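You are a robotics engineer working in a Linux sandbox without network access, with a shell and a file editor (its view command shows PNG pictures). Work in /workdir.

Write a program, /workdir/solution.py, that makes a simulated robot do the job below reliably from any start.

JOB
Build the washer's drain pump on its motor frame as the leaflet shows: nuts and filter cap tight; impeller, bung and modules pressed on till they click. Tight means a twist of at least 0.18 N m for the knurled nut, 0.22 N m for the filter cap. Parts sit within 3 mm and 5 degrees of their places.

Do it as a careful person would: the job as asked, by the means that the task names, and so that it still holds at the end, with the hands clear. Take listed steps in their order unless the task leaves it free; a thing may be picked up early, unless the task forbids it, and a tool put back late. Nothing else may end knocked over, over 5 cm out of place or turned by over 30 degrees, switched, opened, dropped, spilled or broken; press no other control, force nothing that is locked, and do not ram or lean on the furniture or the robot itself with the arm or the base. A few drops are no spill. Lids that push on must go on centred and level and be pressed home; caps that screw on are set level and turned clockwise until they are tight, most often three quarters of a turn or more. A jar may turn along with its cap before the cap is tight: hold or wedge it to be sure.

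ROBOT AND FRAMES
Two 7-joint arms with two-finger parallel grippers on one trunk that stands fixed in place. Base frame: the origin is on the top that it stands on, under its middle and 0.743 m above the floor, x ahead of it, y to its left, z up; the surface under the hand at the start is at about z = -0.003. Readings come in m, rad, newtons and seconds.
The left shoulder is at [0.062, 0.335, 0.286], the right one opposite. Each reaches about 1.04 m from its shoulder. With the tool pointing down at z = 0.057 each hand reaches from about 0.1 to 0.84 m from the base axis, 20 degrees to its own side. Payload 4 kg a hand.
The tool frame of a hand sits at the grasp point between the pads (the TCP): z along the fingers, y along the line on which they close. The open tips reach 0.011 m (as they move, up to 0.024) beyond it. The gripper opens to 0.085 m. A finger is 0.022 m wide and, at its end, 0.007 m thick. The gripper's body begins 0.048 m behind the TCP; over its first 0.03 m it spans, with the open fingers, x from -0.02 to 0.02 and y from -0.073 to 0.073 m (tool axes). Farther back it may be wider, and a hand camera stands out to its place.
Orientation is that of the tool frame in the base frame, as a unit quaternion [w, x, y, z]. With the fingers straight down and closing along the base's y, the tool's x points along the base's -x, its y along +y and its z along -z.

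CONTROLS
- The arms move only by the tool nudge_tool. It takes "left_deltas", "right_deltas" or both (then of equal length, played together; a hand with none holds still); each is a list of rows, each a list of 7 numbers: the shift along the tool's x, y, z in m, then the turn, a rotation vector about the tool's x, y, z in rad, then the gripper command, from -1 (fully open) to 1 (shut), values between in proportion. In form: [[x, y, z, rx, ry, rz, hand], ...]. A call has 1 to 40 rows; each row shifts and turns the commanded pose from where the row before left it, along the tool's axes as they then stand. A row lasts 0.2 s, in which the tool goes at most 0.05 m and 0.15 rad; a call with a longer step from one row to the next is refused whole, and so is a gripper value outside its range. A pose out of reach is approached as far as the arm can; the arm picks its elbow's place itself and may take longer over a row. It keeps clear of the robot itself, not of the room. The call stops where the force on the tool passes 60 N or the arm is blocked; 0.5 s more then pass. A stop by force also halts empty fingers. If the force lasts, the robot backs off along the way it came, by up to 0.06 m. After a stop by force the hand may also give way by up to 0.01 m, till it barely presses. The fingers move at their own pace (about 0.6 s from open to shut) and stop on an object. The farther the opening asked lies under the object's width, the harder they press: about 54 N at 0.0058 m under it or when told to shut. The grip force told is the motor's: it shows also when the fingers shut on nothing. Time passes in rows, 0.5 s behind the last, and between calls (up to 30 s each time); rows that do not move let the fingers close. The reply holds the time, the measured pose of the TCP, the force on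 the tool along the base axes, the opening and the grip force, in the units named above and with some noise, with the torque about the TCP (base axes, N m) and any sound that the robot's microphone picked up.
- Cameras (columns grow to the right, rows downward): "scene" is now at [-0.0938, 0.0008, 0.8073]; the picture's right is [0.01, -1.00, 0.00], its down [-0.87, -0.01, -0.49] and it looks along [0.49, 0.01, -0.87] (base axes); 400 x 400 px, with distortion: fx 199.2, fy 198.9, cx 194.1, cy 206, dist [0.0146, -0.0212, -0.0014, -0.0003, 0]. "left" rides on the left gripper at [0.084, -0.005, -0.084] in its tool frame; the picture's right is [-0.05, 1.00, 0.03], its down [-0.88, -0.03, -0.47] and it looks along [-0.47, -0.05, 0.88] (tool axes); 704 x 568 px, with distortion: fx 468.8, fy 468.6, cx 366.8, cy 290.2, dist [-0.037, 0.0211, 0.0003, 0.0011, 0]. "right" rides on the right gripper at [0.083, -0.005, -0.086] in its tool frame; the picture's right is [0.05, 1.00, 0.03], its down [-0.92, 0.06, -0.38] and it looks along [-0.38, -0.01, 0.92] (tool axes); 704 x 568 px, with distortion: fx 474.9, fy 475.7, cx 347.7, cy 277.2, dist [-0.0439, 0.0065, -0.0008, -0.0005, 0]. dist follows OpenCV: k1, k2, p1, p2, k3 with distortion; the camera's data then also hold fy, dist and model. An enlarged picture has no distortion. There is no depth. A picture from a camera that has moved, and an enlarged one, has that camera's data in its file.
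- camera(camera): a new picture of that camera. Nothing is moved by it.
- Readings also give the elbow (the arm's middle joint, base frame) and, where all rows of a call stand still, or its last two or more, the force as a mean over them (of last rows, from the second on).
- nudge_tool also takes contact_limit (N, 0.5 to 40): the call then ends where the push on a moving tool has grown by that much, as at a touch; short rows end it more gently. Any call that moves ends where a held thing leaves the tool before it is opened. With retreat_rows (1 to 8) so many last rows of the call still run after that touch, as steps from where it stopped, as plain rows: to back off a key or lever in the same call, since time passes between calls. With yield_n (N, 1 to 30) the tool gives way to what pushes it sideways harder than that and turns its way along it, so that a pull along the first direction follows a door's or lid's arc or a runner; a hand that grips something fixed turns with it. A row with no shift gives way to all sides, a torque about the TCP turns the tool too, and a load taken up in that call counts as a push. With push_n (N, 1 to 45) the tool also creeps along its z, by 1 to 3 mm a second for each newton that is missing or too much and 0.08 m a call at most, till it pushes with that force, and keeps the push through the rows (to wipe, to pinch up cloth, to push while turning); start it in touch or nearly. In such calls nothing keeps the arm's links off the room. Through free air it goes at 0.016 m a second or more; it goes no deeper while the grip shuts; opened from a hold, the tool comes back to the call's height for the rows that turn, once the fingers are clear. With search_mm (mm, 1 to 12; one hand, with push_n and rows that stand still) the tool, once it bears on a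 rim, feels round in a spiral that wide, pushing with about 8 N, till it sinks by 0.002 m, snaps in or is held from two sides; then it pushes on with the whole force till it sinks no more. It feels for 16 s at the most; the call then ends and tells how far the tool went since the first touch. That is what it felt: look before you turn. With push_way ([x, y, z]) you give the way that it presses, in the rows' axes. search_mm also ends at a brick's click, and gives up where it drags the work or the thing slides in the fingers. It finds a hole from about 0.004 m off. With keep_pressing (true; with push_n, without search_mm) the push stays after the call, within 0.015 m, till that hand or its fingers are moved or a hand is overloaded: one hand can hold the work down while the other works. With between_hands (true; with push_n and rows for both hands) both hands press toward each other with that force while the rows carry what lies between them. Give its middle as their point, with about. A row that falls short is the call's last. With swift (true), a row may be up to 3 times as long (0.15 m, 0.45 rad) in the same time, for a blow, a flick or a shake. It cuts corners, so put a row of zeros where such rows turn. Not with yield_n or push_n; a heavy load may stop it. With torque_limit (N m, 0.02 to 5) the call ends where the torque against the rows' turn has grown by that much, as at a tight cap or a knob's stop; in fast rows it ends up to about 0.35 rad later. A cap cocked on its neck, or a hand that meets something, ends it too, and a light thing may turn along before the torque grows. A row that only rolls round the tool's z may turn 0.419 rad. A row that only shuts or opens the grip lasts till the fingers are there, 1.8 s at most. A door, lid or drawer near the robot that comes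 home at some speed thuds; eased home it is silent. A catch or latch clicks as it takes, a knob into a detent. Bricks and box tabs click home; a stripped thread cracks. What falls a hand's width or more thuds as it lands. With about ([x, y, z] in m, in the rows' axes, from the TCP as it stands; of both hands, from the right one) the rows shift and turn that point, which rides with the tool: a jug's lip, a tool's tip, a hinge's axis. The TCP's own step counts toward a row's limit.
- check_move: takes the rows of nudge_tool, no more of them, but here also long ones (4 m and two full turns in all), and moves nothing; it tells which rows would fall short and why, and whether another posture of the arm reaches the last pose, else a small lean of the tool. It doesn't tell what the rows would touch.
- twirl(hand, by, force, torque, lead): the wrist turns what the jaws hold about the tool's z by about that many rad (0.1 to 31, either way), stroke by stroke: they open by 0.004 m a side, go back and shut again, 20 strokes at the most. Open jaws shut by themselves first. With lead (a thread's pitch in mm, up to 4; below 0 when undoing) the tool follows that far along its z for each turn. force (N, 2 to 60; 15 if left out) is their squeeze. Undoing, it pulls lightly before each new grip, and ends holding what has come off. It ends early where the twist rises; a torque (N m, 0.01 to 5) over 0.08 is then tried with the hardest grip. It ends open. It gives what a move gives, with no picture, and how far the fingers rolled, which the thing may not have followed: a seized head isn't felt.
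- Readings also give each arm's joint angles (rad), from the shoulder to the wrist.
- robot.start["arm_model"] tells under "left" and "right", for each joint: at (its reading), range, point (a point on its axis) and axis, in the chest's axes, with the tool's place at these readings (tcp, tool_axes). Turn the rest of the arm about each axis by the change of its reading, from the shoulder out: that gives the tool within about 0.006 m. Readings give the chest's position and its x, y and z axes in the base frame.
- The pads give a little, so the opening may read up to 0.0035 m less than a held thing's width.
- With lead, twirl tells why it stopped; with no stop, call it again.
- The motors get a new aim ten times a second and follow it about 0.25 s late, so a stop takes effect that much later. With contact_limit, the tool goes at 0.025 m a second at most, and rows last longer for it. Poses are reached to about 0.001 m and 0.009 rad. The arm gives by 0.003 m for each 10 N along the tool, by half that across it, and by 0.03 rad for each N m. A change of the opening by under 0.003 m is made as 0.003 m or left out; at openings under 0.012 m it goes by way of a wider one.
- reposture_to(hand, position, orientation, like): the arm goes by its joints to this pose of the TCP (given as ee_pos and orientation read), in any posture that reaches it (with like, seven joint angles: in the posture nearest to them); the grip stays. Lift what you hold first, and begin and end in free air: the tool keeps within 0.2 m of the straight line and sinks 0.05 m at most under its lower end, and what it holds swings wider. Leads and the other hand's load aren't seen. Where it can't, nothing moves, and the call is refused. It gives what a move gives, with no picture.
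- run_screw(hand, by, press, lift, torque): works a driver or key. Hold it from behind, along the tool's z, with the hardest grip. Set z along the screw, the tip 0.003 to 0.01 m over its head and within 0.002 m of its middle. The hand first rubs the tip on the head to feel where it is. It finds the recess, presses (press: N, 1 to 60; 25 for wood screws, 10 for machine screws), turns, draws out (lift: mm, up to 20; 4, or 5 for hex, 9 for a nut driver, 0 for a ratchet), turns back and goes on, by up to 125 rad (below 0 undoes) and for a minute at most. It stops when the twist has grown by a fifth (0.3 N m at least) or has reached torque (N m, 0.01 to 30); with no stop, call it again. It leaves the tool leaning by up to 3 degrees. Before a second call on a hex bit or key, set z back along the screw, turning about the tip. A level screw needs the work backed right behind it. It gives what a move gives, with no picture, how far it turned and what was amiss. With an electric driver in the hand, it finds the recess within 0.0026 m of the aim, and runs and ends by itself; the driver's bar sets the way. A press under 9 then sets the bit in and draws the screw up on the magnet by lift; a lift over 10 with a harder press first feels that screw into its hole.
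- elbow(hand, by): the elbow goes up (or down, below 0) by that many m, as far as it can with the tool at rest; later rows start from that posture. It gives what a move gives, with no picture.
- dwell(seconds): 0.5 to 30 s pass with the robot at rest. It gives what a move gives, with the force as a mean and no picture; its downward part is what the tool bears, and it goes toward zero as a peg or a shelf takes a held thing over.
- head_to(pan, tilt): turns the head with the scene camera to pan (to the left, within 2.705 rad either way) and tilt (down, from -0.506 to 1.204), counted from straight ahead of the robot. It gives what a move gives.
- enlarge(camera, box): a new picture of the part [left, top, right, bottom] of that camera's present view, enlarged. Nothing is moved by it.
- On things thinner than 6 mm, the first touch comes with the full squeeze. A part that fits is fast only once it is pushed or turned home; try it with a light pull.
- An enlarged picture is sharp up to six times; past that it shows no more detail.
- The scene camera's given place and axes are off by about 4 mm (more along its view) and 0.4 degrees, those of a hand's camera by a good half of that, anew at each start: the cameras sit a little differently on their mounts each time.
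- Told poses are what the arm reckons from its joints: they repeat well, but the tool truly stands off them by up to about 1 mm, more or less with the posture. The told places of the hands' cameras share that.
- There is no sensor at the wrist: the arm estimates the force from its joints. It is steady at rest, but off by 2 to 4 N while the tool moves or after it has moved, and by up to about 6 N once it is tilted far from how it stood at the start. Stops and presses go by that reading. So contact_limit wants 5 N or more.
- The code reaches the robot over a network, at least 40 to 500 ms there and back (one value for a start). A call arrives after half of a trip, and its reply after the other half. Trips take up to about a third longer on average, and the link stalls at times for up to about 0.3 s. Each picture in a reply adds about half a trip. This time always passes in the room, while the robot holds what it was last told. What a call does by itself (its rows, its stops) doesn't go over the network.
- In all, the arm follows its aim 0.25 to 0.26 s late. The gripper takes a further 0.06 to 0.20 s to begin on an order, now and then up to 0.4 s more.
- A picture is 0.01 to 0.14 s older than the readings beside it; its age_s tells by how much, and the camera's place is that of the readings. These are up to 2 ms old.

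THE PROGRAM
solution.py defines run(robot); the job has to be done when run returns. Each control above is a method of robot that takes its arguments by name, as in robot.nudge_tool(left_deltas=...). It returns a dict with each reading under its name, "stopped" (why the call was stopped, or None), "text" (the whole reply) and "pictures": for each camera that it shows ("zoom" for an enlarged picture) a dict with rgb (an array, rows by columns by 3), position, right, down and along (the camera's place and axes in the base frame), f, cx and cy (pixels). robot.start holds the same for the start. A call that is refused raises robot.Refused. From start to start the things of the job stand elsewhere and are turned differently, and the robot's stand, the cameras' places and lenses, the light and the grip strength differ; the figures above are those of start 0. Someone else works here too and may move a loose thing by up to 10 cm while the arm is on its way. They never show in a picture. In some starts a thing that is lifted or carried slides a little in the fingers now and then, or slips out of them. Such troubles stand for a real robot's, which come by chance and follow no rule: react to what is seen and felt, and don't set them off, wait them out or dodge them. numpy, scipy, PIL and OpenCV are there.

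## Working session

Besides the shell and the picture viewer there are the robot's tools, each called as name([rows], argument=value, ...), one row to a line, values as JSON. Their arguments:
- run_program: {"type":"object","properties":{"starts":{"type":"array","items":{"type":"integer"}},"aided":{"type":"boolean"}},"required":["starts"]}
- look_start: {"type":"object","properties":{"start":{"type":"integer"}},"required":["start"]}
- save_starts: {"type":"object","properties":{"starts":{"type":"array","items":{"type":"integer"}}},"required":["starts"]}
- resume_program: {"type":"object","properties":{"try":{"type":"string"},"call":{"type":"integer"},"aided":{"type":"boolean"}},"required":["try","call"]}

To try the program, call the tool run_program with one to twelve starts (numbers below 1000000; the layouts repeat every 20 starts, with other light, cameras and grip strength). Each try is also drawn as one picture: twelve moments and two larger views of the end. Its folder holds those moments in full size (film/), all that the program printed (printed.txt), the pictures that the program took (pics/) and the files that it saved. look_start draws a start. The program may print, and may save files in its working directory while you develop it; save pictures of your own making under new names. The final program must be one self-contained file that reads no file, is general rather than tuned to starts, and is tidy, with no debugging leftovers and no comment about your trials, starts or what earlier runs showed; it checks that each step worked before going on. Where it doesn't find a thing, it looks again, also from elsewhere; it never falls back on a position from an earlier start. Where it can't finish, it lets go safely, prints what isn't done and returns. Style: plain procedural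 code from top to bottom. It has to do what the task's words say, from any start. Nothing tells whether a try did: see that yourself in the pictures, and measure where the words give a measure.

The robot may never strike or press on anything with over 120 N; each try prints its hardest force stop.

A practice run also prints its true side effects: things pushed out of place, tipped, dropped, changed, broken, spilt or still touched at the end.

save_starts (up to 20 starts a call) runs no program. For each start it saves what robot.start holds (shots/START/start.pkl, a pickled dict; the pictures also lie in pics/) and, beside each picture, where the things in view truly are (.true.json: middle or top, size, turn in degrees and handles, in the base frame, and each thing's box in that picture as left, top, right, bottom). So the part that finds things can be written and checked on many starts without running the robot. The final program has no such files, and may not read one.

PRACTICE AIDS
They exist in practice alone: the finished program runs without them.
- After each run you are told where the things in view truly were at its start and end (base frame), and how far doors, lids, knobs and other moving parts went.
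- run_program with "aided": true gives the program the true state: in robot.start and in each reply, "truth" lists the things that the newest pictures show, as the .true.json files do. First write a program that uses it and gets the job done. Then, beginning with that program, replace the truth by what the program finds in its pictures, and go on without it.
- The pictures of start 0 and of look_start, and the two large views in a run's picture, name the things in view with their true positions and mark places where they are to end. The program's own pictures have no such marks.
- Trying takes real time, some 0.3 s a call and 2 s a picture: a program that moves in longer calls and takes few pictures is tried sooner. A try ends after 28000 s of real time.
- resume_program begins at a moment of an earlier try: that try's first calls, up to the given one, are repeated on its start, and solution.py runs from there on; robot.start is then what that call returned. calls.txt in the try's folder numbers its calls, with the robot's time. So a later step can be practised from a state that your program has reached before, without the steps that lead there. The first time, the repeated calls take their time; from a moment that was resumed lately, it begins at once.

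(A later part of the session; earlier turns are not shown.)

View /workdir/runs/045_start110/film.png

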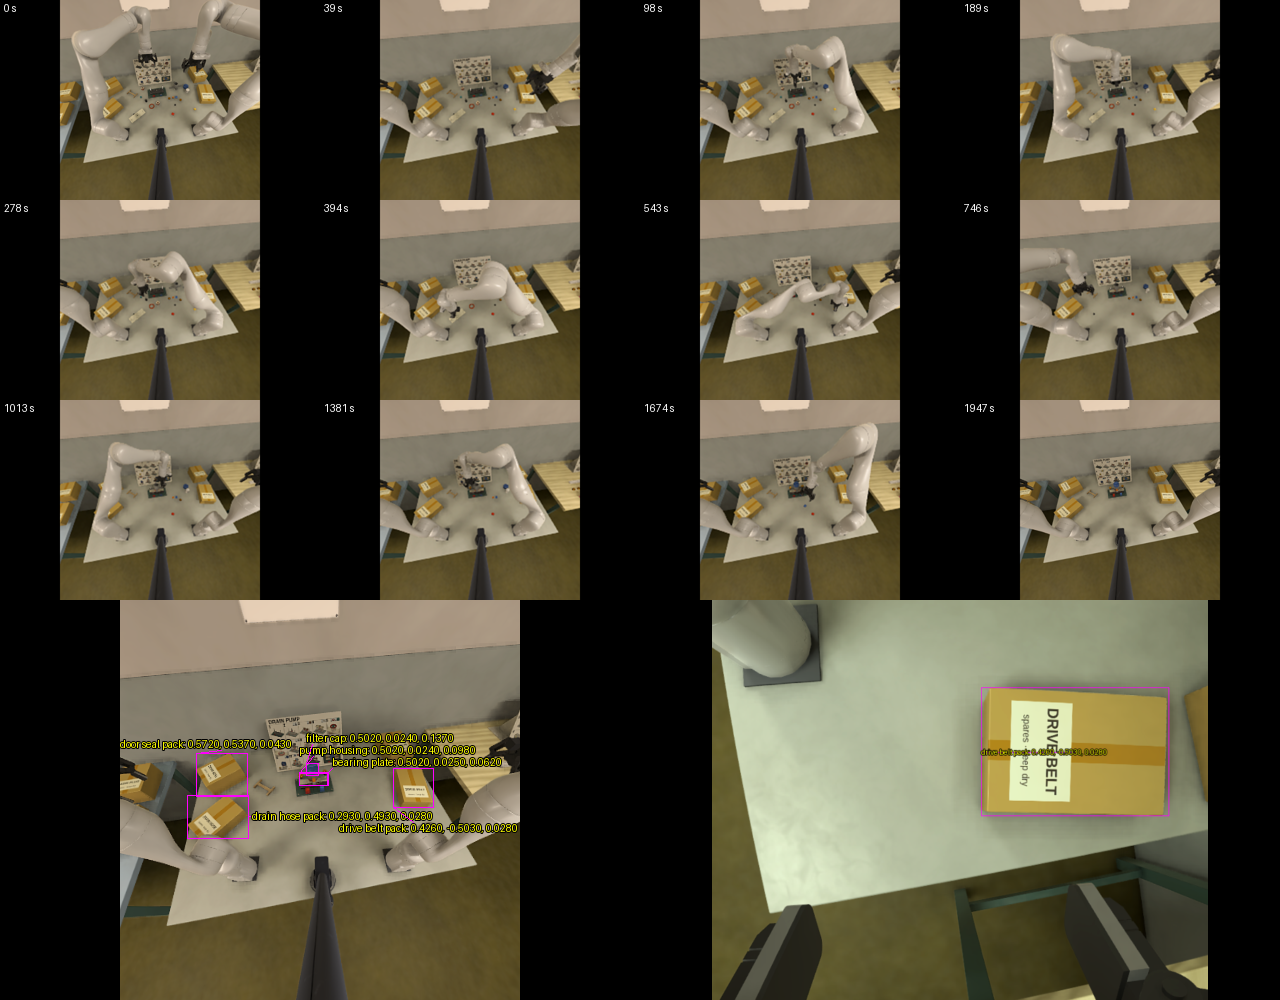

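```bash
cd /workdir; cat src/10_geom.py src/20_parts.py src/25_hand.py src/30_fit.py
```

```text
from contextlib import suppress

import cv2
import numpy as np
from scipy import ndimage
from scipy.optimize import least_squares
from scipy.spatial.transform import Rotation

MM = 0.001
X, Y, Z = np.eye(3)
HANDS = ("left", "right")


# ---------------------------------------------------------------- poses (4 x 4 matrices)

def turn(vector):
    return cv2.Rodrigues(np.asarray(vector, float))[0]


def turn_vector(matrix):
    return Rotation.from_matrix(matrix[:3, :3]).as_rotvec()


def pose(place=(0, 0, 0), axes=np.eye(3)):
    result = np.eye(4)
    result[:3, :3], result[:3, 3] = axes, place
    return result


def spin(vector):
    return pose(axes=turn(vector))


def inverse(a):
    return pose(-a[:3, :3].T @ a[:3, 3], a[:3, :3].T)


def apply(a, points):
    return points @ a[:3, :3].T + a[:3, 3]


def raised(a, height):
    return pose(height * Z) @ a


def yaw_of(a):
    return np.arctan2(a[1, 0], a[0, 0])


def wrap(angle, period=2 * np.pi):
    return (angle + period / 2) % period - period / 2


def length(vectors):
    return np.linalg.norm(vectors, axis=-1)


def unit(vectors):
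    return vectors / (length(vectors)[..., None] + 1e-12)


def gap(a, b):
    """Distance and angle between two poses."""
    return length(a[:3, 3] - b[:3, 3]), length(turn_vector(inverse(a) @ b))


# ---------------------------------------------------------------- shapes
# A shape is a list of convex solids. Each has corner points, bounding planes, the planes of
# its bore (if any) and rims: closed runs of points that show as edges from one side.

def circle(radius, height, count=40):
    angles = np.arange(count) * 2 * np.pi / count
    return np.c_[radius * np.cos(angles), radius * np.sin(angles), np.full(count, float(height))]


def oblong(half_x, half_y, height):
    return np.array([[half_x, half_y, height], [-half_x, half_y, height],
                     [-half_x, -half_y, height], [half_x, -half_y, height]], float)


def walls(outline):
    normals = unit(np.cross(np.roll(outline, -1, 0) - outline, Z))
    return np.c_[normals, -(normals * outline).sum(1)]


def solid(points, outline, low, high, bore, rims, at):
    planes = np.vstack([walls(outline), [0, 0, 1, -high], [0, 0, -1, low]])
    body = dict(points=np.vstack(points), planes=planes, rims=rims,
                bore=np.zeros((0, 4)) if bore is None else walls(bore))
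    return placed([body], pose((*at, 0)))


def disc(radius, low, high, bevel=0.0, bore=0.0, at=(0, 0)):
    points = [circle(radius - bevel, low), circle(radius, low + bevel),
              circle(radius, high - bevel), circle(radius - bevel, high)]
    rims = []
    for height, side in ((high, 1), (low, -1)):
        rings = {(radius, bevel), (radius - bevel, 0.0)} | ({(bore, 0.9), (bore + 0.9, 0.0)} if bore else set())
        rims += [(circle(size, height - side * sunk), side * Z) for size, sunk in sorted(rings)]
    return solid(points, circle(radius - bevel / 2, 0, 20), low, high,
                 circle(1.02 * bore + 0.9, 0, 20) if bore else None, rims, at)


def block(size_x, size_y, low, high, rounding=0.0, hole=(0, 0), at=(0, 0)):
    half_x, half_y = size_x / 2 - rounding, size_y / 2 - rounding
    core = np.vstack([oblong(half_x, half_y, low + rounding), oblong(half_x, half_y, high - rounding)])
    ball = np.vstack([circle(np.cos(a), np.sin(a), 12) for a in np.radians(range(-90, 91, 30))])
    points = (core[:, None] + rounding * ball).reshape(-1, 3) if rounding else core
    edge = 0.7 * rounding
    rims = []
    for height, side in ((high, 1), (low, -1)):
        if rounding < 0.7:
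            rims.append((oblong(half_x + edge, half_y + edge, height - side * (rounding - edge)), side * Z))
        if hole[0]:
            rims.append((oblong(hole[0] / 2, hole[1] / 2, height), side * Z))
    return solid([points], oblong(half_x + edge, half_y + edge, 0), low + rounding - edge,
                 high - rounding + edge, oblong(hole[0] / 2, hole[1] / 2, 0) if hole[0] else None, rims, at)


def placed(shape, a, scale=1.0):
    a = a * [scale, scale, scale, 1]
    back = np.linalg.inv(a)

    def moved(planes):
        return planes @ back / length(planes @ back[:, :3])[:, None]
    return [dict(points=apply(a, body["points"]), planes=moved(body["planes"]), bore=moved(body["bore"]),
                 rims=[(apply(a, rim), a[:3, :3] @ side / scale) for rim, side in body["rims"]])
            for body in shape]


def pair(shape):
    """The shape and its mirror image across the plane x = 0."""
    return shape + placed(shape, pose(axes=np.diag([-1, 1, 1])))


def corners(shape):
    return np.vstack([body["points"] for body in shape])


def hidden(points, eye, shape, owner=None):
    """Which points the solids hide from the eye; owner names a solid that a point ignores."""
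    result = np.zeros(len(points), bool)
    rays = unit(eye - points)
    for index, body in enumerate(shape):
        middle = body["points"].mean(0)
        reach = length(body["points"] - middle).max()
        near = ~result & (length(np.cross(middle - points, rays)) < reach)
        near = np.flatnonzero(near if owner is None else near & (owner != index))
        normals, offsets = body["planes"][:, :3], body["planes"][:, 3] + 0.08 * MM
        slope = rays[near] @ normals.T + 1e-12
        crossing = -(points[near] @ normals.T + offsets) / slope
        enters = np.where(slope < 0, crossing, 0).max(1, initial=0)
        leaves = np.where(slope > 0, crossing, 9).min(1, initial=9)
        blocked = leaves > enters
        if len(body["bore"]):
            ends = points[near] + np.array([enters, leaves])[..., None] * rays[near]
            blocked &= (ends @ body["bore"][:, :3].T + body["bore"][:, 3]).max((0, 2), initial=0) > 0.08 * MM
        result[near] = blocked
    return result


# ---------------------------------------------------------------- the kit
# Sizes are in mm at scale 1. Each part stands on z = 0 the way up that it is fitted. The
# frame's x runs to the right along its length, its y to the back, away from the sockets.

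def ring(radius, bore, height):
    return disc(radius, 0, height, 0.5, bore)


SLOPE = np.radians(61)
SHAPES = {
    "frame": (block(209.2, 117.4, 0, 10, 1, at=(0, -9.1)) + block(156, 58, 10, 24, 0.5) + disc(3, 23, 42, 0.9)
              + pair(disc(3.7, 10, 11.3, at=(95, 40)) + disc(3.7, 10, 11.3, at=(95, -58.1))
                     + block(13, 13, 22, 54, 1.2, at=(29.7, 0)) + disc(7, 24, 56, at=(66, 0))
                     + disc(3, 55, 101.5, 0.8, at=(66, 0)) + block(26, 20, 10, 20, 1, at=(40, -55))
                     + block(9.3, 3.5, 19, 30, 0.7, at=(40, -55)))),
    "leaflet": placed(block(424, 304, -4, 0, at=(0, 152)), pose(2 * Z, turn(SLOPE * X))),
    "rotor": disc(11.5, 0, 29, 1) + disc(4, 28, 55, 0.5) + disc(3, 54, 64, 0.9),
    "coil": (block(28.2, 28.2, 0, 1.8, 0.3, (16.3, 16.3)) + block(27.1, 27.1, 1.8, 26.2, 0.3, (16.3, 16.3))
             + block(28.2, 28.2, 26.2, 28, 0.3, (16.3, 16.3))),
    "plate": block(158, 58, 0, 8, 0.3) + disc(19.4, 7, 21, 0.5, 16.6) + pair(disc(10, 7, 16, 0.5, 3.5, at=(66, 0))),
    "gasket": ring(28, 20, 8),
    "seal": ring(11, 4.3, 11),
    "impeller": disc(7.5, 0, 14, 1) + block(31, 3, 0.6, 12.6, 0.7) + block(3, 31, 0.6, 12.6, 0.7),
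    "housing": (ring(26, 19.9, 62) + block(156, 22, 0, 6, 0.3) + pair(disc(3.9, 5.9, 6.1, at=(66, 0)))
                + block(18, 30, 1.5, 19.4, 1, at=(0, -37.5)) + disc(4, 18, 29.5, 0.8, at=(0, -45))
                + placed(disc(11, 22, 53.5, 0.5) + disc(12, 46, 49), pose(30 * Z, turn(-np.pi / 2 * X)))),
    "buffer": ring(9, 3.5, 9),
    "nut": disc(13, 4.5, 15, 0.5, 3.4) + disc(7, 0, 5, 0.5, 3.4),
    "filter": disc(18.8, 0, 45, 1),
    "cap": disc(29.5, 0, 28, 1) + block(43.3, 12, 27, 42, 2),
    "capacitor": block(22, 15, 0, 26, 1.9),
    "cut-out": block(22, 15, 0, 26, 1.9),
    "bung": disc(8, 0, 18, 1),
}

# Ranges of hue (degrees), colour strength and brightness, all taken against the bench top.
ANY = (-999, 999)
PAINTS = {
    "red": ((0, 58), (0.45, 9), ANY),
    "copper": ((10, 62), (0.3, 9), (-9, -0.1)),
    "orange": ((38, 82), (0.45, 9), ANY),
    "yellow": ((63, 96), (0.3, 9), ANY),
    "brass": ((56, 94), (0.3, 9), ANY),
    "green": ((140, 220), (0.1, 0.5), (-9, -0.2)),
    "teal": ((186, 225), (0.28, 9), ANY),
    "blue": ((222, 262), (0.25, 9), ANY),
    "card": ((30, 95), (0.2, 9), ANY),
    "wood": ((15, 95), (0.11, 0.7), (-0.14, 9)),
    "cream": ((40, 130), (0.09, 0.35), (0, 9)),
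    "white": (ANY, (-9, 0.3), (0.14, 9)),
    "black": (ANY, (-9, 0.17), (-9, -0.42)),
}

# Per kind: its paints, how far its edges count without them, the width and height of the patch
# that it makes from above, the share of a turn after which it looks the same (0 if it is round),
# and which of its own directions may point down when it lies on the bench.
KINDS = {
    "frame": dict(paints="green", plain=0.6, patch=(190, 10), period=1, downs=[-Z]),
    "cap": dict(paints="blue", plain=0, patch=(58, 22), period=1 / 2, downs=[-Z, X, Y, unit(0.51 * Y + 0.86 * Z)]),
    "gasket": dict(paints="red", plain=0, patch=(80, 5), period=0, downs=[-Z]),
    "capacitor": dict(paints="blue", plain=0, patch=(23, 10), period=1 / 2, downs=[Y, X, -Z]),
    "cut-out": dict(paints="red", plain=0, patch=(23, 10), period=1 / 2, downs=[Y, X, -Z]),
    "seal": dict(paints="teal", plain=0, patch=(22, 7), period=0, downs=[-Z, Y]),
    "bung": dict(paints="orange", plain=0.1, patch=(16, 12), period=0, downs=[-Z, Y]),
    "impeller": dict(paints="yellow", plain=0.2, patch=(22, 10), period=1 / 4, downs=[-Z, Z, unit(X + Y)]),
    "nut": dict(paints="brass", plain=0.2, patch=(26, 12), period=0, downs=[-Z, Z, Y]),
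    "coil": dict(paints="copper cream white", plain=0.4, patch=(30, 20), period=1 / 4, downs=[-Z, Y]),
    "plate": dict(paints="cream white", plain=0.7, patch=(100, 12), period=1 / 2, downs=[-Z, Z]),
    "filter": dict(paints="white", plain=0.8, patch=(38, 36), period=0, downs=[-Z, Y]),
    "rotor": dict(paints="black", plain=0.2, patch=(23, 18), period=0, downs=[-Z, Y]),
    "buffer": dict(paints="black", plain=0.2, patch=(18, 6), period=0, downs=[-Z, Y]),
    "housing": dict(paints="black", plain=1, patch=(44, 50), period=1, downs=[-Z, *unit(np.array(
        [[0.52, -0.73, 0.45], [-0.52, -0.73, 0.45], [0.6, 0.57, 0.56], [-0.6, 0.57, 0.56]])), Z]),
}
# The share of the outline that usually shows, for the kinds whose edges are faint.
FAINT = {"housing": 0.65, "cap": 0.8, "plate": 0.9}
MODULES = ("capacitor", "cut-out")
CLICKS = MODULES + ("impeller", "bung")
THREADS = {"nut": (1.0, 0.33), "cap": (3.0, 0.38)}


def tip_reach(opening):
    """How far the finger tips stand beyond the TCP at this opening."""
    return np.sqrt(0.0575 ** 2 - (opening / 2 - 0.0057) ** 2) - 0.033


def finger_shape(opening):
    """Both fingers with their links, in the tool's frame."""
    tip, pad = tip_reach(opening) / MM, opening / 2 / MM
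    knuckle, root = np.array([0, pad + 25.5, tip - 51]), np.array([0, 53 + 0.25 * pad, -66 - 0.5 * pad])
    along = unit(knuckle - root)
    finger = (block(22, 7.5, tip - 38, tip, at=(0, pad + 3.75))
              + block(15, 8, tip - 40, tip - 6, at=(0, pad + 10))
              + block(31, 17, -62, tip - 36, at=(0, pad + 7.5))
              + placed(block(30, 16, -8, length(knuckle - root) + 8),
                       pose(root, np.array([X, np.cross(along, X), along]).T)))
    return placed(finger + placed(finger, spin(np.pi * Z)), np.eye(4), MM)


def wrist_shape(mount):
    """The gripper's body, the wrist and what rides on them, in the tool's frame."""
    body = (block(42, 100, -100, -58) + disc(44, -330, -98) + block(24, 40, -126, -86, at=(-45, 0))
            + block(50, 100, -165, -125, at=(55, 0)) + block(50, 12, -130, -100, at=(60, 0)))
    return placed(body, np.eye(4), MM) + placed(block(28, 28, -32, -2), mount, MM)


# ---------------------------------------------------------------- fitting shapes to pictures
# A view holds an undistorted picture, its lens (f, centre) and the camera's pose (eye).

def tones(rgb):
    """Log brightness and two log colour ratios; shade changes only the first of them."""
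    red, green, blue = np.moveaxis(np.log(np.asarray(rgb, np.float32) + 20), -1, 0)
    return np.stack([(red + green + blue) / 3, red - green, (red + green) / 2 - blue], -1)


def project(view, points):
    local = apply(inverse(view["eye"]), points)
    return view["centre"] + view["f"] * local[..., :2] / np.maximum(local[..., 2:], 0.01)


def on_level(view, pixels, height):
    """Where the rays through these pixels meet a level plane."""
    flat = (np.asarray(pixels, float) - view["centre"]) / view["f"]
    rays = flat @ view["eye"][:3, :2].T + view["eye"][:3, 2]
    return view["eye"][:3, 3] + rays * (height - view["eye"][2, 3]) / np.minimum(rays[..., 2:], -0.05)


def in_picture(view, pixels, margin=2):
    return ((pixels >= margin) & (pixels < np.array(view["rgb"].shape[1::-1]) - 1 - margin)).all(-1)


def sample(image, pixels):
    return cv2.remap(image, np.asarray(pixels, np.float32), None, cv2.INTER_LINEAR,
                     borderMode=cv2.BORDER_REPLICATE)


def edges_of(view, shape, covers, spacing):
    """Visible points along a shape's edges, their normals in the picture, and which lie on outlines."""
    eye = view["eye"][:3, 3]
    points, normals, owner = [], [], []
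    for index, body in enumerate(shape):
        hull = cv2.convexHull(project(view, body["points"]).astype(np.float32), returnPoints=False)
        runs = [(body["points"][hull[:, 0]], index)]
        runs += [(rim, -1) for rim, side in body["rims"] if side @ unit(eye - rim.mean(0)) > 0.2]
        for run_points, whose in runs:
            closed = np.vstack([run_points, run_points[:1]])
            steps = np.diff(project(view, closed), axis=0)
            way = np.r_[0, np.cumsum(length(steps))]
            count = int(np.clip(way[-1] * length(closed[0] - eye) / view["f"] / spacing, 8, 400))
            stops = np.interp((np.arange(count) + 0.5) / count * way[-1], way, np.arange(len(way)))
            first = np.minimum(stops.astype(int), len(steps) - 1)
            points.append(closed[first] + (stops - first)[:, None] * (closed[first + 1] - closed[first]))
            normals.append(unit(steps[first][:, ::-1] * [1, -1]))
            owner.append(np.full(count, whose))
    points, normals, owner = np.vstack(points), np.vstack(normals), np.concatenate(owner)
    seen = in_picture(view, project(view, points))
    seen[seen] = ~hidden(points[seen], eye, shape + covers + view["fingers"], owner[seen])
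    return points[seen], normals[seen], owner[seen] >= 0


def nearest_edges(view, pixels, normals, reach):
    """Offsets along the normals to the likeliest edges in the picture, and their strengths (0 to 1)."""
    stride = max(1.0, reach / 6)
    offsets = np.arange(-int(2 * reach / stride) - 3, int(2 * reach / stride) + 4) * stride
    line = pixels[:, None] + offsets[:, None] * normals[:, None]
    sideways = (normals[:, ::-1] * [1, -1])[:, None] * stride
    profile = np.mean([sample(view["tones"], line + k * sideways) for k in (-2.4, -1.2, 0, 1.2, 2.4)], 0)
    slope = length((profile[:, 2:] - profile[:, :-2]) * [1, 1.3, 1.3])
    before, middle, after = slope[:, :-2], slope[:, 1:-1], slope[:, 2:]
    strength = middle ** 2 / (middle ** 2 + 0.05 ** 2)
    merit = strength * middle ** 0.3 * np.exp(-0.5 * (offsets[2:-2] / reach) ** 2)
    merit *= (middle >= before) & (middle > after)
    best = np.arange(len(pixels)), merit.argmax(1)
    shift = 0.5 * (after - before)[best] / np.maximum((2 * middle - before - after)[best], 1e-6)
    return offsets[2:-2][best[1]] + stride * np.clip(shift, -0.5, 0.5), strength[best] * (merit[best] > 0)


def fit(views, shape, start, play, covers=(), reach=2 * MM, axes=np.eye(3), pivot=None):
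    """Refine a shape's pose on the edges in the views. play gives how far it may be off: shifts
    along and turns about the given axes. Returns the pose and the share of its outline that was met."""
    result = start.copy()
    middle = (corners(shape).min(0) + corners(shape).max(0)) / 2 if pivot is None else pivot
    spacing = max(0.6 * MM, length(corners(shape) - middle).max() / 55)
    play = np.maximum(play, 1e-7)
    both = np.kron(np.eye(2), axes)
    reaches = [r for r in reach * 0.7 ** np.arange(12) if r > 0.2 * MM] + [0.18 * MM] * 2
    support = 0.0
    for reach in reaches:
        centre = apply(result, middle)
        rows = []
        for view in views:
            points, normals, outline = edges_of(view, placed(shape, result), list(covers), spacing)
            if len(points) < 8:
                continue
            local = apply(inverse(view["eye"]), points)
            pixel = local[:, 2] / view["f"]
            width = max(reach / pixel.mean(), 1.0)
            offset, strength = nearest_edges(view, project(view, points), normals, width)
            way = np.c_[normals, -(normals * local[:, :2]).sum(1) / local[:, 2]] @ view["eye"][:3, :3].T
            rows.append(np.c_[np.c_[way, np.cross(points - centre, way)] @ both, offset * pixel,
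                              width * pixel, strength, outline])
        if not rows:
            return start, 0.0
        rows = np.vstack(rows)
        slopes, (offset, width, strength, outline) = rows[:, :6], rows[:, 6:].T
        drift = np.r_[centre - apply(start, middle), turn_vector(result @ inverse(start))] @ both
        step = np.zeros(6)
        for tolerance in (1.5, 0.8, 0.5, 0.5):
            agree = strength / (1 + ((offset - slopes @ step) / (tolerance * width)) ** 2) ** 2
            weights = agree * (0.5 + 0.5 * outline) * spacing / (3 * MM) / (0.05 * MM + 0.25 * width) ** 2
            step = np.linalg.solve(slopes.T @ (weights[:, None] * slopes) + np.diag(play ** -2.0),
                                   slopes.T @ (weights * offset) - drift / play ** 2)
        met = np.abs(offset - slopes @ step) < np.maximum(width, 0.3 * MM)
        support = (strength * met * outline).sum() / max(outline.sum(), 8)
        step = both @ step
        result = pose(centre + step[:3], turn(step[3:])) @ pose(-centre) @ result
    return result, support
```

```bash
cd /workdir && cat src/35_find.py src/50_look.py
```

```text
# ---------------------------------------------------------------- finding things on the bench

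CORNER = np.array([-0.06, -0.84])
world = dict(level=0.0, scale=0.96, cartons=np.zeros((420, 240), np.float32), frame=pose(-Z), leaflet=[])
parts = []


def shape_of(kind, a=np.eye(4)):
    return placed(SHAPES[kind], a, world["scale"] * MM)


def middle_of(kind):
    return corners(shape_of(kind))[:, 2].max() / 2 * Z


def size_of(kind):
    return length(np.ptp(corners(shape_of(kind)), axis=0))


def bottom_of(kind, a):
    return corners(shape_of(kind, a))[:, 2].min()


def grid(xs, ys):
    return np.stack(np.meshgrid(xs, ys), -1)


def against_bench(view):
    """Hue, colour strength and brightness of each pixel, taken against the bench top round it."""
    height, width = view["rgb"].shape[:2]
    small = view["tones"][4::8, 4::8]
    spots = on_level(view, grid(range(4, width, 8), range(4, height, 8)), world["level"])
    inside = 0.02 + ((np.abs(spots[..., 0] - 0.35) < 0.33) & (np.abs(spots[..., 1]) < 0.5))
    inside = inside * (small[..., 0] > np.percentile(small[..., 0], 70) - 0.7)
    tint = np.array([0.03, 0.1])
    for spread in (0.15, 0.1, 0.07, 0.05, 0.04):
        weights = inside * np.exp(-0.5 * (length(small[..., 1:] - tint) / spread) ** 2) + 1e-9
        tint = np.average(small[..., 1:].reshape(-1, 2), 0, weights.ravel())
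    light = np.median(small[..., 0][weights > 0.3 * weights.max()])
    blur = min(0.07 * view["f"] / 8 / np.median(length(spots - view["eye"][:3, 3])), 40)
    for _ in range(3):
        share = weights * np.exp(-0.5 * ((small[..., 0] - light) / 0.2) ** 2) + 1e-9
        light = cv2.GaussianBlur(share * small[..., 0], (0, 0), blur) / cv2.GaussianBlur(share, (0, 0), blur)
    colour = view["tones"][..., 1:] - np.float32(tint)
    return np.dstack([np.degrees(np.arctan2(colour[..., 1], colour[..., 0])) % 360, length(colour),
                      view["tones"][..., 0] - cv2.resize(np.float32(light), (width, height))])


def painted(view, paints):
    """How well each pixel agrees with one of these paints (0 to 1)."""
    if "colours" not in view:
        view["colours"] = against_bench(view)
        detail = length(view["tones"] - cv2.GaussianBlur(view["tones"], (0, 0), 1.5))
        view["detail"] = np.uint8(255 * np.clip(cv2.blur(detail, (5, 5)) / 0.02 - 0.4, 0, 1))
    if paints not in view:
        ranges = np.float32([PAINTS[name] for name in paints.split()])
        inside = [(np.minimum(view["colours"] - low, high - view["colours"]) / np.float32([10, 0.1, 0.16])).min(-1)
                  for low, high in ranges.transpose(0, 2, 1)]
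        view[paints] = np.uint8(255 * np.clip(0.5 + np.max(inside, 0), 0, 1))
    return view[paints] / np.float32(255)


def covered(view, pixels, shape, distance=2.0):
    """Which pixels show the shape within that distance of the camera."""
    eye = view["eye"][:3, 3]
    rays = unit((pixels - view["centre"]) / view["f"] @ view["eye"][:3, :2].T + view["eye"][:3, 2])
    return hidden(eye + distance * rays, eye, shape)


def distinct(found, distance, angle):
    """The (pose, score) entries, best first, without those that lie near a better one."""
    kept = []
    for where, score in sorted(found, key=lambda entry: -entry[1])[:30]:
        if not any(np.less(gap(where, better), (distance, angle)).all() for better, _ in kept):
            kept.append((where, score))
    return kept


def match(view, shape, poses, spread, paints, covers):
    """The poses, each shifted on the bench by up to spread to where its edges fit best; best first."""
    size = length(np.ptp(corners(shape), axis=0))
    middle = apply(poses[0], corners(shape).mean(0))
    pixel = length(middle - view["eye"][:3, 3]) / view["f"]
    step = max(1.0, min(size / 30, 0.001 + size / 80) / pixel)
    slack = int(spread / pixel / step) + 1
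    half = int(1.1 * size / pixel / step) + slack
    origin = project(view, middle) - half * step
    window = origin + step * grid(range(2 * half + 1), range(2 * half + 1))
    patch = sample(cv2.blur(view["tones"], (int(step) | 1,) * 2), window) * np.float32([1, 1.3, 1.3])
    slope_y, slope_x = np.gradient(patch, axis=(0, 1))
    field = ((slope_x + 1j * slope_y) ** 2).sum(-1)
    field *= 1 / (np.abs(field) + 0.3 * ndimage.maximum_filter(np.abs(field), 5) + 0.025 ** 2)
    if paints:
        field *= 0.4 + 0.6 * ndimage.maximum_filter(sample(painted(view, paints), window), 5)
    shifts = grid(range(-slack, slack + 1), range(-slack, slack + 1)).reshape(-1, 2)
    found = []
    for guess in poses:
        points, normals, outline = edges_of(view, placed(shape, guess), covers, 2 * pixel * step)
        cells = np.clip(np.int32((project(view, points) - origin) / step + 0.5), slack, 2 * half - slack)
        weights = (0.3 + 0.7 * outline) * (normals[:, 0] - 1j * normals[:, 1]) ** 2
        scores = (field.ravel()[(shifts[:, None] + cells) @ [1, 2 * half + 1]] @ weights).real
        place = on_level(view, project(view, middle) + step * shifts[scores.argmax()], middle[2])
        found.append((pose(place - middle) @ guess, scores.max() / (np.abs(weights).sum() + 8)))
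    return distinct(found, 9, 0.4)


def paint_share(view, shape, paints, covers):
    """How much better the paints fill the shape's outline than its surroundings, and how much of it shows."""
    outline = project(view, corners(shape))
    low, high = outline.min(0) - 0.15 * np.ptp(outline, axis=0), outline.max(0) + 0.15 * np.ptp(outline, axis=0)
    pixels = grid(*np.linspace(low, high, 28).T).reshape(-1, 2)
    inside = covered(view, pixels, shape)
    seen = in_picture(view, pixels) & ~covered(view, pixels, covers + view["fingers"],
                                               length(corners(shape).mean(0) - view["eye"][:3, 3]))
    values = sample(painted(view, paints), pixels[None])[0]
    shares = [(values * part).sum() / (part.sum() + 3) for part in (seen & inside, seen & ~inside)]
    return shares[0] - 0.7 * shares[1], (seen & inside).sum() / (inside.sum() + 1)


def resting(kind, place, down, yaw):
    """The pose of a part that lies on the bench with this direction of its own down, its middle over the place."""
    axis = np.cross(down, -Z) if abs(down[2]) < 0.99 else X
    axes = turn(yaw * Z) @ turn(unit(axis) * np.arccos(-unit(down)[2]))
    return pose([*(place - axes @ middle_of(kind))[:2], world["level"] - (corners(shape_of(kind)) @ axes[2]).min()], axes)


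def stances(kind, place, downs, step=None):
    """Poses in which a part may lie at the place, turned in steps."""
    step = step or np.clip(0.016 / np.ptp(corners(shape_of(kind))), 0.1, 0.27)
    return [resting(kind, place, down, yaw) for down in downs
            for yaw in np.arange(0, 6.2 * (KINDS[kind]["period"] if abs(down[2]) > 0.99 else 1) + 0.01, step)]


def likeness(view, kind, where, support, covers):
    """How well the view shows the part at a pose at which that share of its outline was met (0 to about 1)."""
    share, seen = paint_share(view, shape_of(kind, where), KINDS[kind]["paints"], covers)
    return support / FAINT.get(kind, 1) * np.clip(KINDS[kind]["plain"] + 1.7 * share, 0, 1) * min(1, 2 * seen)


def facing(view, where, covers):
    """The housing's pose or the one half a turn from it, whichever has its spout where the view shows it."""
    body, spouts = shape_of("housing")[:4], shape_of("housing")[4:]
    return max((where, where @ spin(np.pi * Z)), key=lambda way: fit(
        [view], spouts, way, [0.2 * MM] * 3 + [0.002] * 3, covers + placed(body, way), 0.6 * MM)[1])


def lying_rotor(view, guess, play, covers):
    """Pose and score of the rotor on its side. The gleam on its shaft would mislead a fit, so only the body is fitted,
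    which looks a little slim as its flanks mirror the bench."""
    body, shaft = placed(disc(11.15, 0, 29, 1), np.eye(4), world["scale"] * MM), shape_of("rotor")[1:]
    where, support = fit([view], body, guess, play, covers, 2.5 * MM)
    ways = [where, where @ pose(corners(body)[:, 2].max() * Z, turn(np.pi * Y))]
    shares = [paint_share(view, placed(shaft, way), "detail", covers)[0] for way in ways]
    return ways[np.argmax(shares)], likeness(view, "rotor", where, support, covers) * np.clip(0.4 + 2 * max(shares), 0, 1)


def locate(view, kind, poses, spread, covers=()):
    """The pose near one of the given ones at which the view shows the part best, and a score (0 to 1)."""
    shape, paints, plain, covers = shape_of(kind), KINDS[kind]["paints"], KINDS[kind]["plain"], list(covers)
    size = length(np.ptp(corners(shape), axis=0))
    lift, tilt = (6 * MM, 0.1) if kind == "plate" else (0.05 * MM, 0.002)
    play, found = [5 * MM, 5 * MM, lift, tilt, tilt, 0.15], []
    for guess, _ in match(view, shape, poses, spread, plain < 0.5 and paints, covers)[:2]:
        if kind == "rotor" and guess[2, 2] < 0.9:
            found.append(lying_rotor(view, guess, play, covers))
            continue
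        where, support = fit([view], shape, guess, play, covers, MM + size / 50)
        if kind == "housing" and abs(where[2, 2]) > 0.9:
            where, support = fit([view], shape, facing(view, where, covers), play, covers, MM)
        found.append((where, likeness(view, kind, where, support, covers)))
    return max(found, key=lambda entry: entry[1])


def silhouette(view, shape, margin):
    """Which pixels lie within the outlines of the shape's solids or that many pixels off them."""
    mask = np.zeros(view["rgb"].shape[:2], np.uint8)
    for body in shape:
        cv2.fillConvexPoly(mask, cv2.convexHull(np.int32(project(view, body["points"]))), 1)
    return cv2.dilate(mask, np.ones((2 * margin + 1,) * 2)) > 0


def seen_from_above(views, paints, height, covers):
    """Spots of a level 4 mm grid over the bench, and the paint that each view shows there (NaN if it does not)."""
    spots = CORNER + 4 * MM * (grid(range(240), range(420)) + 0.25)
    spots = np.dstack([spots, np.full(spots.shape[:2], world["level"] + height)])
    layers = []
    for view in views:
        image = np.where(silhouette(view, covers, 3) | silhouette(view, view["fingers"], 10),
                         np.float32(np.nan), painted(view, paints))
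        pixels = project(view, spots)
        layers.append(np.where(in_picture(view, pixels), sample(image, pixels), np.nan))
    return spots, np.array(layers)


def likely_places(views, kind, covers, count):
    """Places where the views show a patch of the part's paint and size; likeliest first."""
    width, height = KINDS[kind]["patch"]
    paint = 0
    for paints, weight in ((KINDS[kind]["paints"], 1), ("detail", KINDS[kind]["plain"] ** 2)):
        spots, layers = seen_from_above(views, paints, height * MM, covers)
        paint += weight * np.nansum(layers, 0) / (np.isfinite(layers).sum(0) + 0.5)
    paint *= world["cartons"] < 0.04
    merit = ndimage.gaussian_filter(paint, width / 12) - ndimage.gaussian_filter(paint, width / 4)
    peaks = (merit == ndimage.maximum_filter(merit, width // 4 | 1)) & (merit > 0.03)
    peaks &= (np.abs(spots[..., 0] - 0.41) < 0.41) & (np.abs(spots[..., 1]) < 0.66)
    return spots[peaks][np.argsort(-merit[peaks])[:count]]


def clarity(view, place, covers):
    """How well a view shows what lies round a place."""
    points = place + circle(0.025, 0, 8)
    seen = in_picture(view, project(view, points)) & ~hidden(points, view["eye"][:3, 3], covers + view["fingers"])
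    return seen.mean() ** 2 * view["f"] / length(place - view["eye"][:3, 3])


def agreement(views, kind, where, spread, covers):
    """The score of the two views that show the part best near this pose, less for how far they place it apart."""
    found = sorted(((*locate(view, kind, [where], spread, covers), view) for view in views), key=lambda entry: entry[1])[-2:]
    apart = length(apply(found[0][0] - found[-1][0], middle_of(kind))[:2]) / gap(found[0][2]["eye"], where)[0]
    return (found[0][1] + found[-1][1]) / 2 - np.clip(10 * apart - 0.1, 0, 0.15)


def search(views, kind, downs, covers, count, places=12):
    """Up to count poses at which the views agree on such a part, with their scores; best first."""
    found = []
    for place in likely_places(views, kind, covers, places):
        if sum(score > 0.85 for _, score in distinct(found, 0.012, 9)) >= count:
            break
        best = sorted(views, key=lambda view: -clarity(view, place, covers))[:3]
        spread = 0.006 + min(0.25 * np.ptp(corners(shape_of(kind))), 0.03)
        where, score = max((locate(view, kind, stances(kind, place, downs), spread, covers) for view in best[:2]),
                           key=lambda entry: entry[1])
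        if score > 0.3:
            found.append((where, agreement(best, kind, where, 3 * MM, covers)))
    return distinct(found, 0.012, 9)


def likely_points(views, kind, covers, count):
    """Points at any height at which several views show a patch of the part's paint and size; likeliest first."""
    width, points, merits = min(KINDS[kind]["patch"][0], 56), [], []
    for height in np.arange(0.005, 0.17, 0.005):
        higher = [dict(points=np.maximum(body["points"], [-9, -9, world["level"] + height])) for body in covers
                  if body["points"][:, 2].max() > world["level"] + height - 0.004]
        spots, layers = seen_from_above(views, KINDS[kind]["paints"], height, higher)
        narrow, wide = (ndimage.gaussian_filter(np.nan_to_num(layers), (0, blur, blur)) for blur in (width / 12, width / 4))
        merit = np.where(np.isfinite(layers), narrow - wide, 1).min(0)
        merits.append(merit * (np.isfinite(layers).sum(0) > 1) * (world["cartons"] < 0.04))
        points.append(spots)
    merits = np.array(merits)
    peaks = (merits == ndimage.maximum_filter(merits, (7, 5, 5))) & (merits > 0.02)
    return np.array(points)[peaks][np.argsort(-merits[peaks])[:count]]


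def search_askew(views, kind, covers, guesses):
    """Poses and scores for a part that may lie on or against something, any way up."""
    shape, size, found = shape_of(kind), size_of(kind), []
    ways = [spin(tilt * axis) @ spin(yaw * Z) @ pose(-middle_of(kind)) for tilt in np.linspace(0, np.pi, 9)
            for axis in circle(1, 0, 1 + int(14 * np.sin(tilt))) for yaw in np.arange(0, 6 * KINDS[kind]["period"] + 0.1, 0.39)]
    for guess in guesses + list(likely_points(views, kind, covers, 8)):
        clear = sorted(views, key=lambda view: -clarity(view, guess if guess.ndim == 1 else guess[:3, 3], covers))[:3]
        starts = [(guess, 0)] if guess.ndim == 2 else match(
            clear[0], shape, [pose(guess) @ way for way in ways], 0.008 + size / 8, KINDS[kind]["paints"], covers)
        for where, _ in starts[:5]:
            for reach in (2 * MM + size / 20, MM + size / 50):
                where, _ = fit(clear, shape, where, [8 * MM] * 3 + [0.3] * 3, covers, reach)
            if bottom_of(kind, where) > world["level"] - 0.003:
                found.append((where, agreement(clear, kind, where, MM, covers) - 0.05 + 0.02 * where[2, 2]))
        if any(score > 0.75 for _, score in found):
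            break
    return found


def sightings(views, kind):
    """Poses at which the views seem to show such a part, flat on the bench or else askew, with scores; best first."""
    covers = things()
    found = distinct([entry for down in KINDS[kind]["downs"] for entry in search(views, kind, [down], covers, 1)], 0.012, 0.5)
    if len(views) > 1 and not any(score > 0.85 for _, score in found):
        found += search_askew(views, kind, covers, [where for where, _ in found[:2]])
    return distinct(found, 0.015, 9)


# ---------------------------------------------------------------- looking

def camera_pose(picture):
    axes = np.array([picture["right"], picture["down"], picture["along"]]).T
    return pose(picture["position"], Rotation.from_matrix(axes).as_matrix())


def lens(camera):
    """What a camera would see now, without taking a picture."""
    picture = state["cameras"][camera]
    eye = tool(camera) @ arms[camera]["mount"] @ arms[camera]["trim"] if camera in HANDS else camera_pose(picture)
    return dict(rgb=picture["rgb"], f=picture["f"], centre=np.array([picture["cx"], picture["cy"]]), eye=eye)


def look(camera, points=None, margin=0.0):
    """Take a view: the whole field, or enlarged to hold these points and a margin round them."""
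    whole = lens(camera)
    size = np.array(whole["rgb"].shape[1::-1], float)
    middle, share = size / 2, 1.0
    if points is not None:
        pixels = np.clip(project(whole, points), 0, size)
        border = margin * whole["f"] / length(points - whole["eye"][:3, 3]).min()
        share = np.clip(((np.ptp(pixels, axis=0) + 2 * border) / size).max(), 1 / 6, 1)
        middle = np.clip((pixels.min(0) + pixels.max(0)) / 2, share * size / 2, size - share * size / 2)
    box = np.clip(np.r_[middle - share * size / 2, middle + share * size / 2], 0, np.r_[size, size])
    picture = call("enlarge", camera=camera, box=box.tolist())["pictures"]["zoom"]
    view = dict(rgb=picture["rgb"], tones=cv2.GaussianBlur(tones(picture["rgb"]), (0, 0), 0.8), f=picture["f"],
                centre=np.array([picture["cx"], picture["cy"]]), eye=camera_pose(picture), fingers=[])
    if camera in HANDS:
        view["hand"] = camera
        view["tool"] = view["eye"] @ inverse(arms[camera]["mount"])
        view["eye"] = view["eye"] @ arms[camera]["trim"]
        view["fingers"] = placed(finger_shape(float(reading(camera, "grip_width"))), view["tool"])
    return view


def eye_on(hand, point, distance, yaw, lean):
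    """The tool pose at which the hand's camera has the point in clear view at that distance."""
    eye = downward((0, 0, 0), yaw, lean) @ arms[hand]["mount"]
    return downward(point - apply(eye, distance * unit(Z - 0.1 * Y)), yaw, lean)


def wake(robot):
    """Take over the readings that the robot starts with."""
    start = robot.start
    state.update(robot=robot, reply=start, clicked=False, cameras=dict(start["pictures"]),
                 chest=pose(start["chest position"], Rotation.from_matrix(np.transpose(start["chest axes"])).as_matrix()))
    for camera in HANDS + ("scene",):
        if camera not in state["cameras"]:
            state["cameras"][camera] = call("camera", camera=camera)["pictures"][camera]
    for hand in HANDS:
        model = {name: np.array(value, float) for name, value in start["arm_model"][hand].items()}
        model.update(axis=unit(model["axis"]), tool_axes=Rotation.from_matrix(model["tool_axes"]).as_matrix())
        arms[hand] = dict(model=model, opening=OPEN, trim=np.eye(4), hold=None,
                          mount=inverse(tool(hand)) @ camera_pose(state["cameras"][hand]))
        reckon_aim(hand, True)
```

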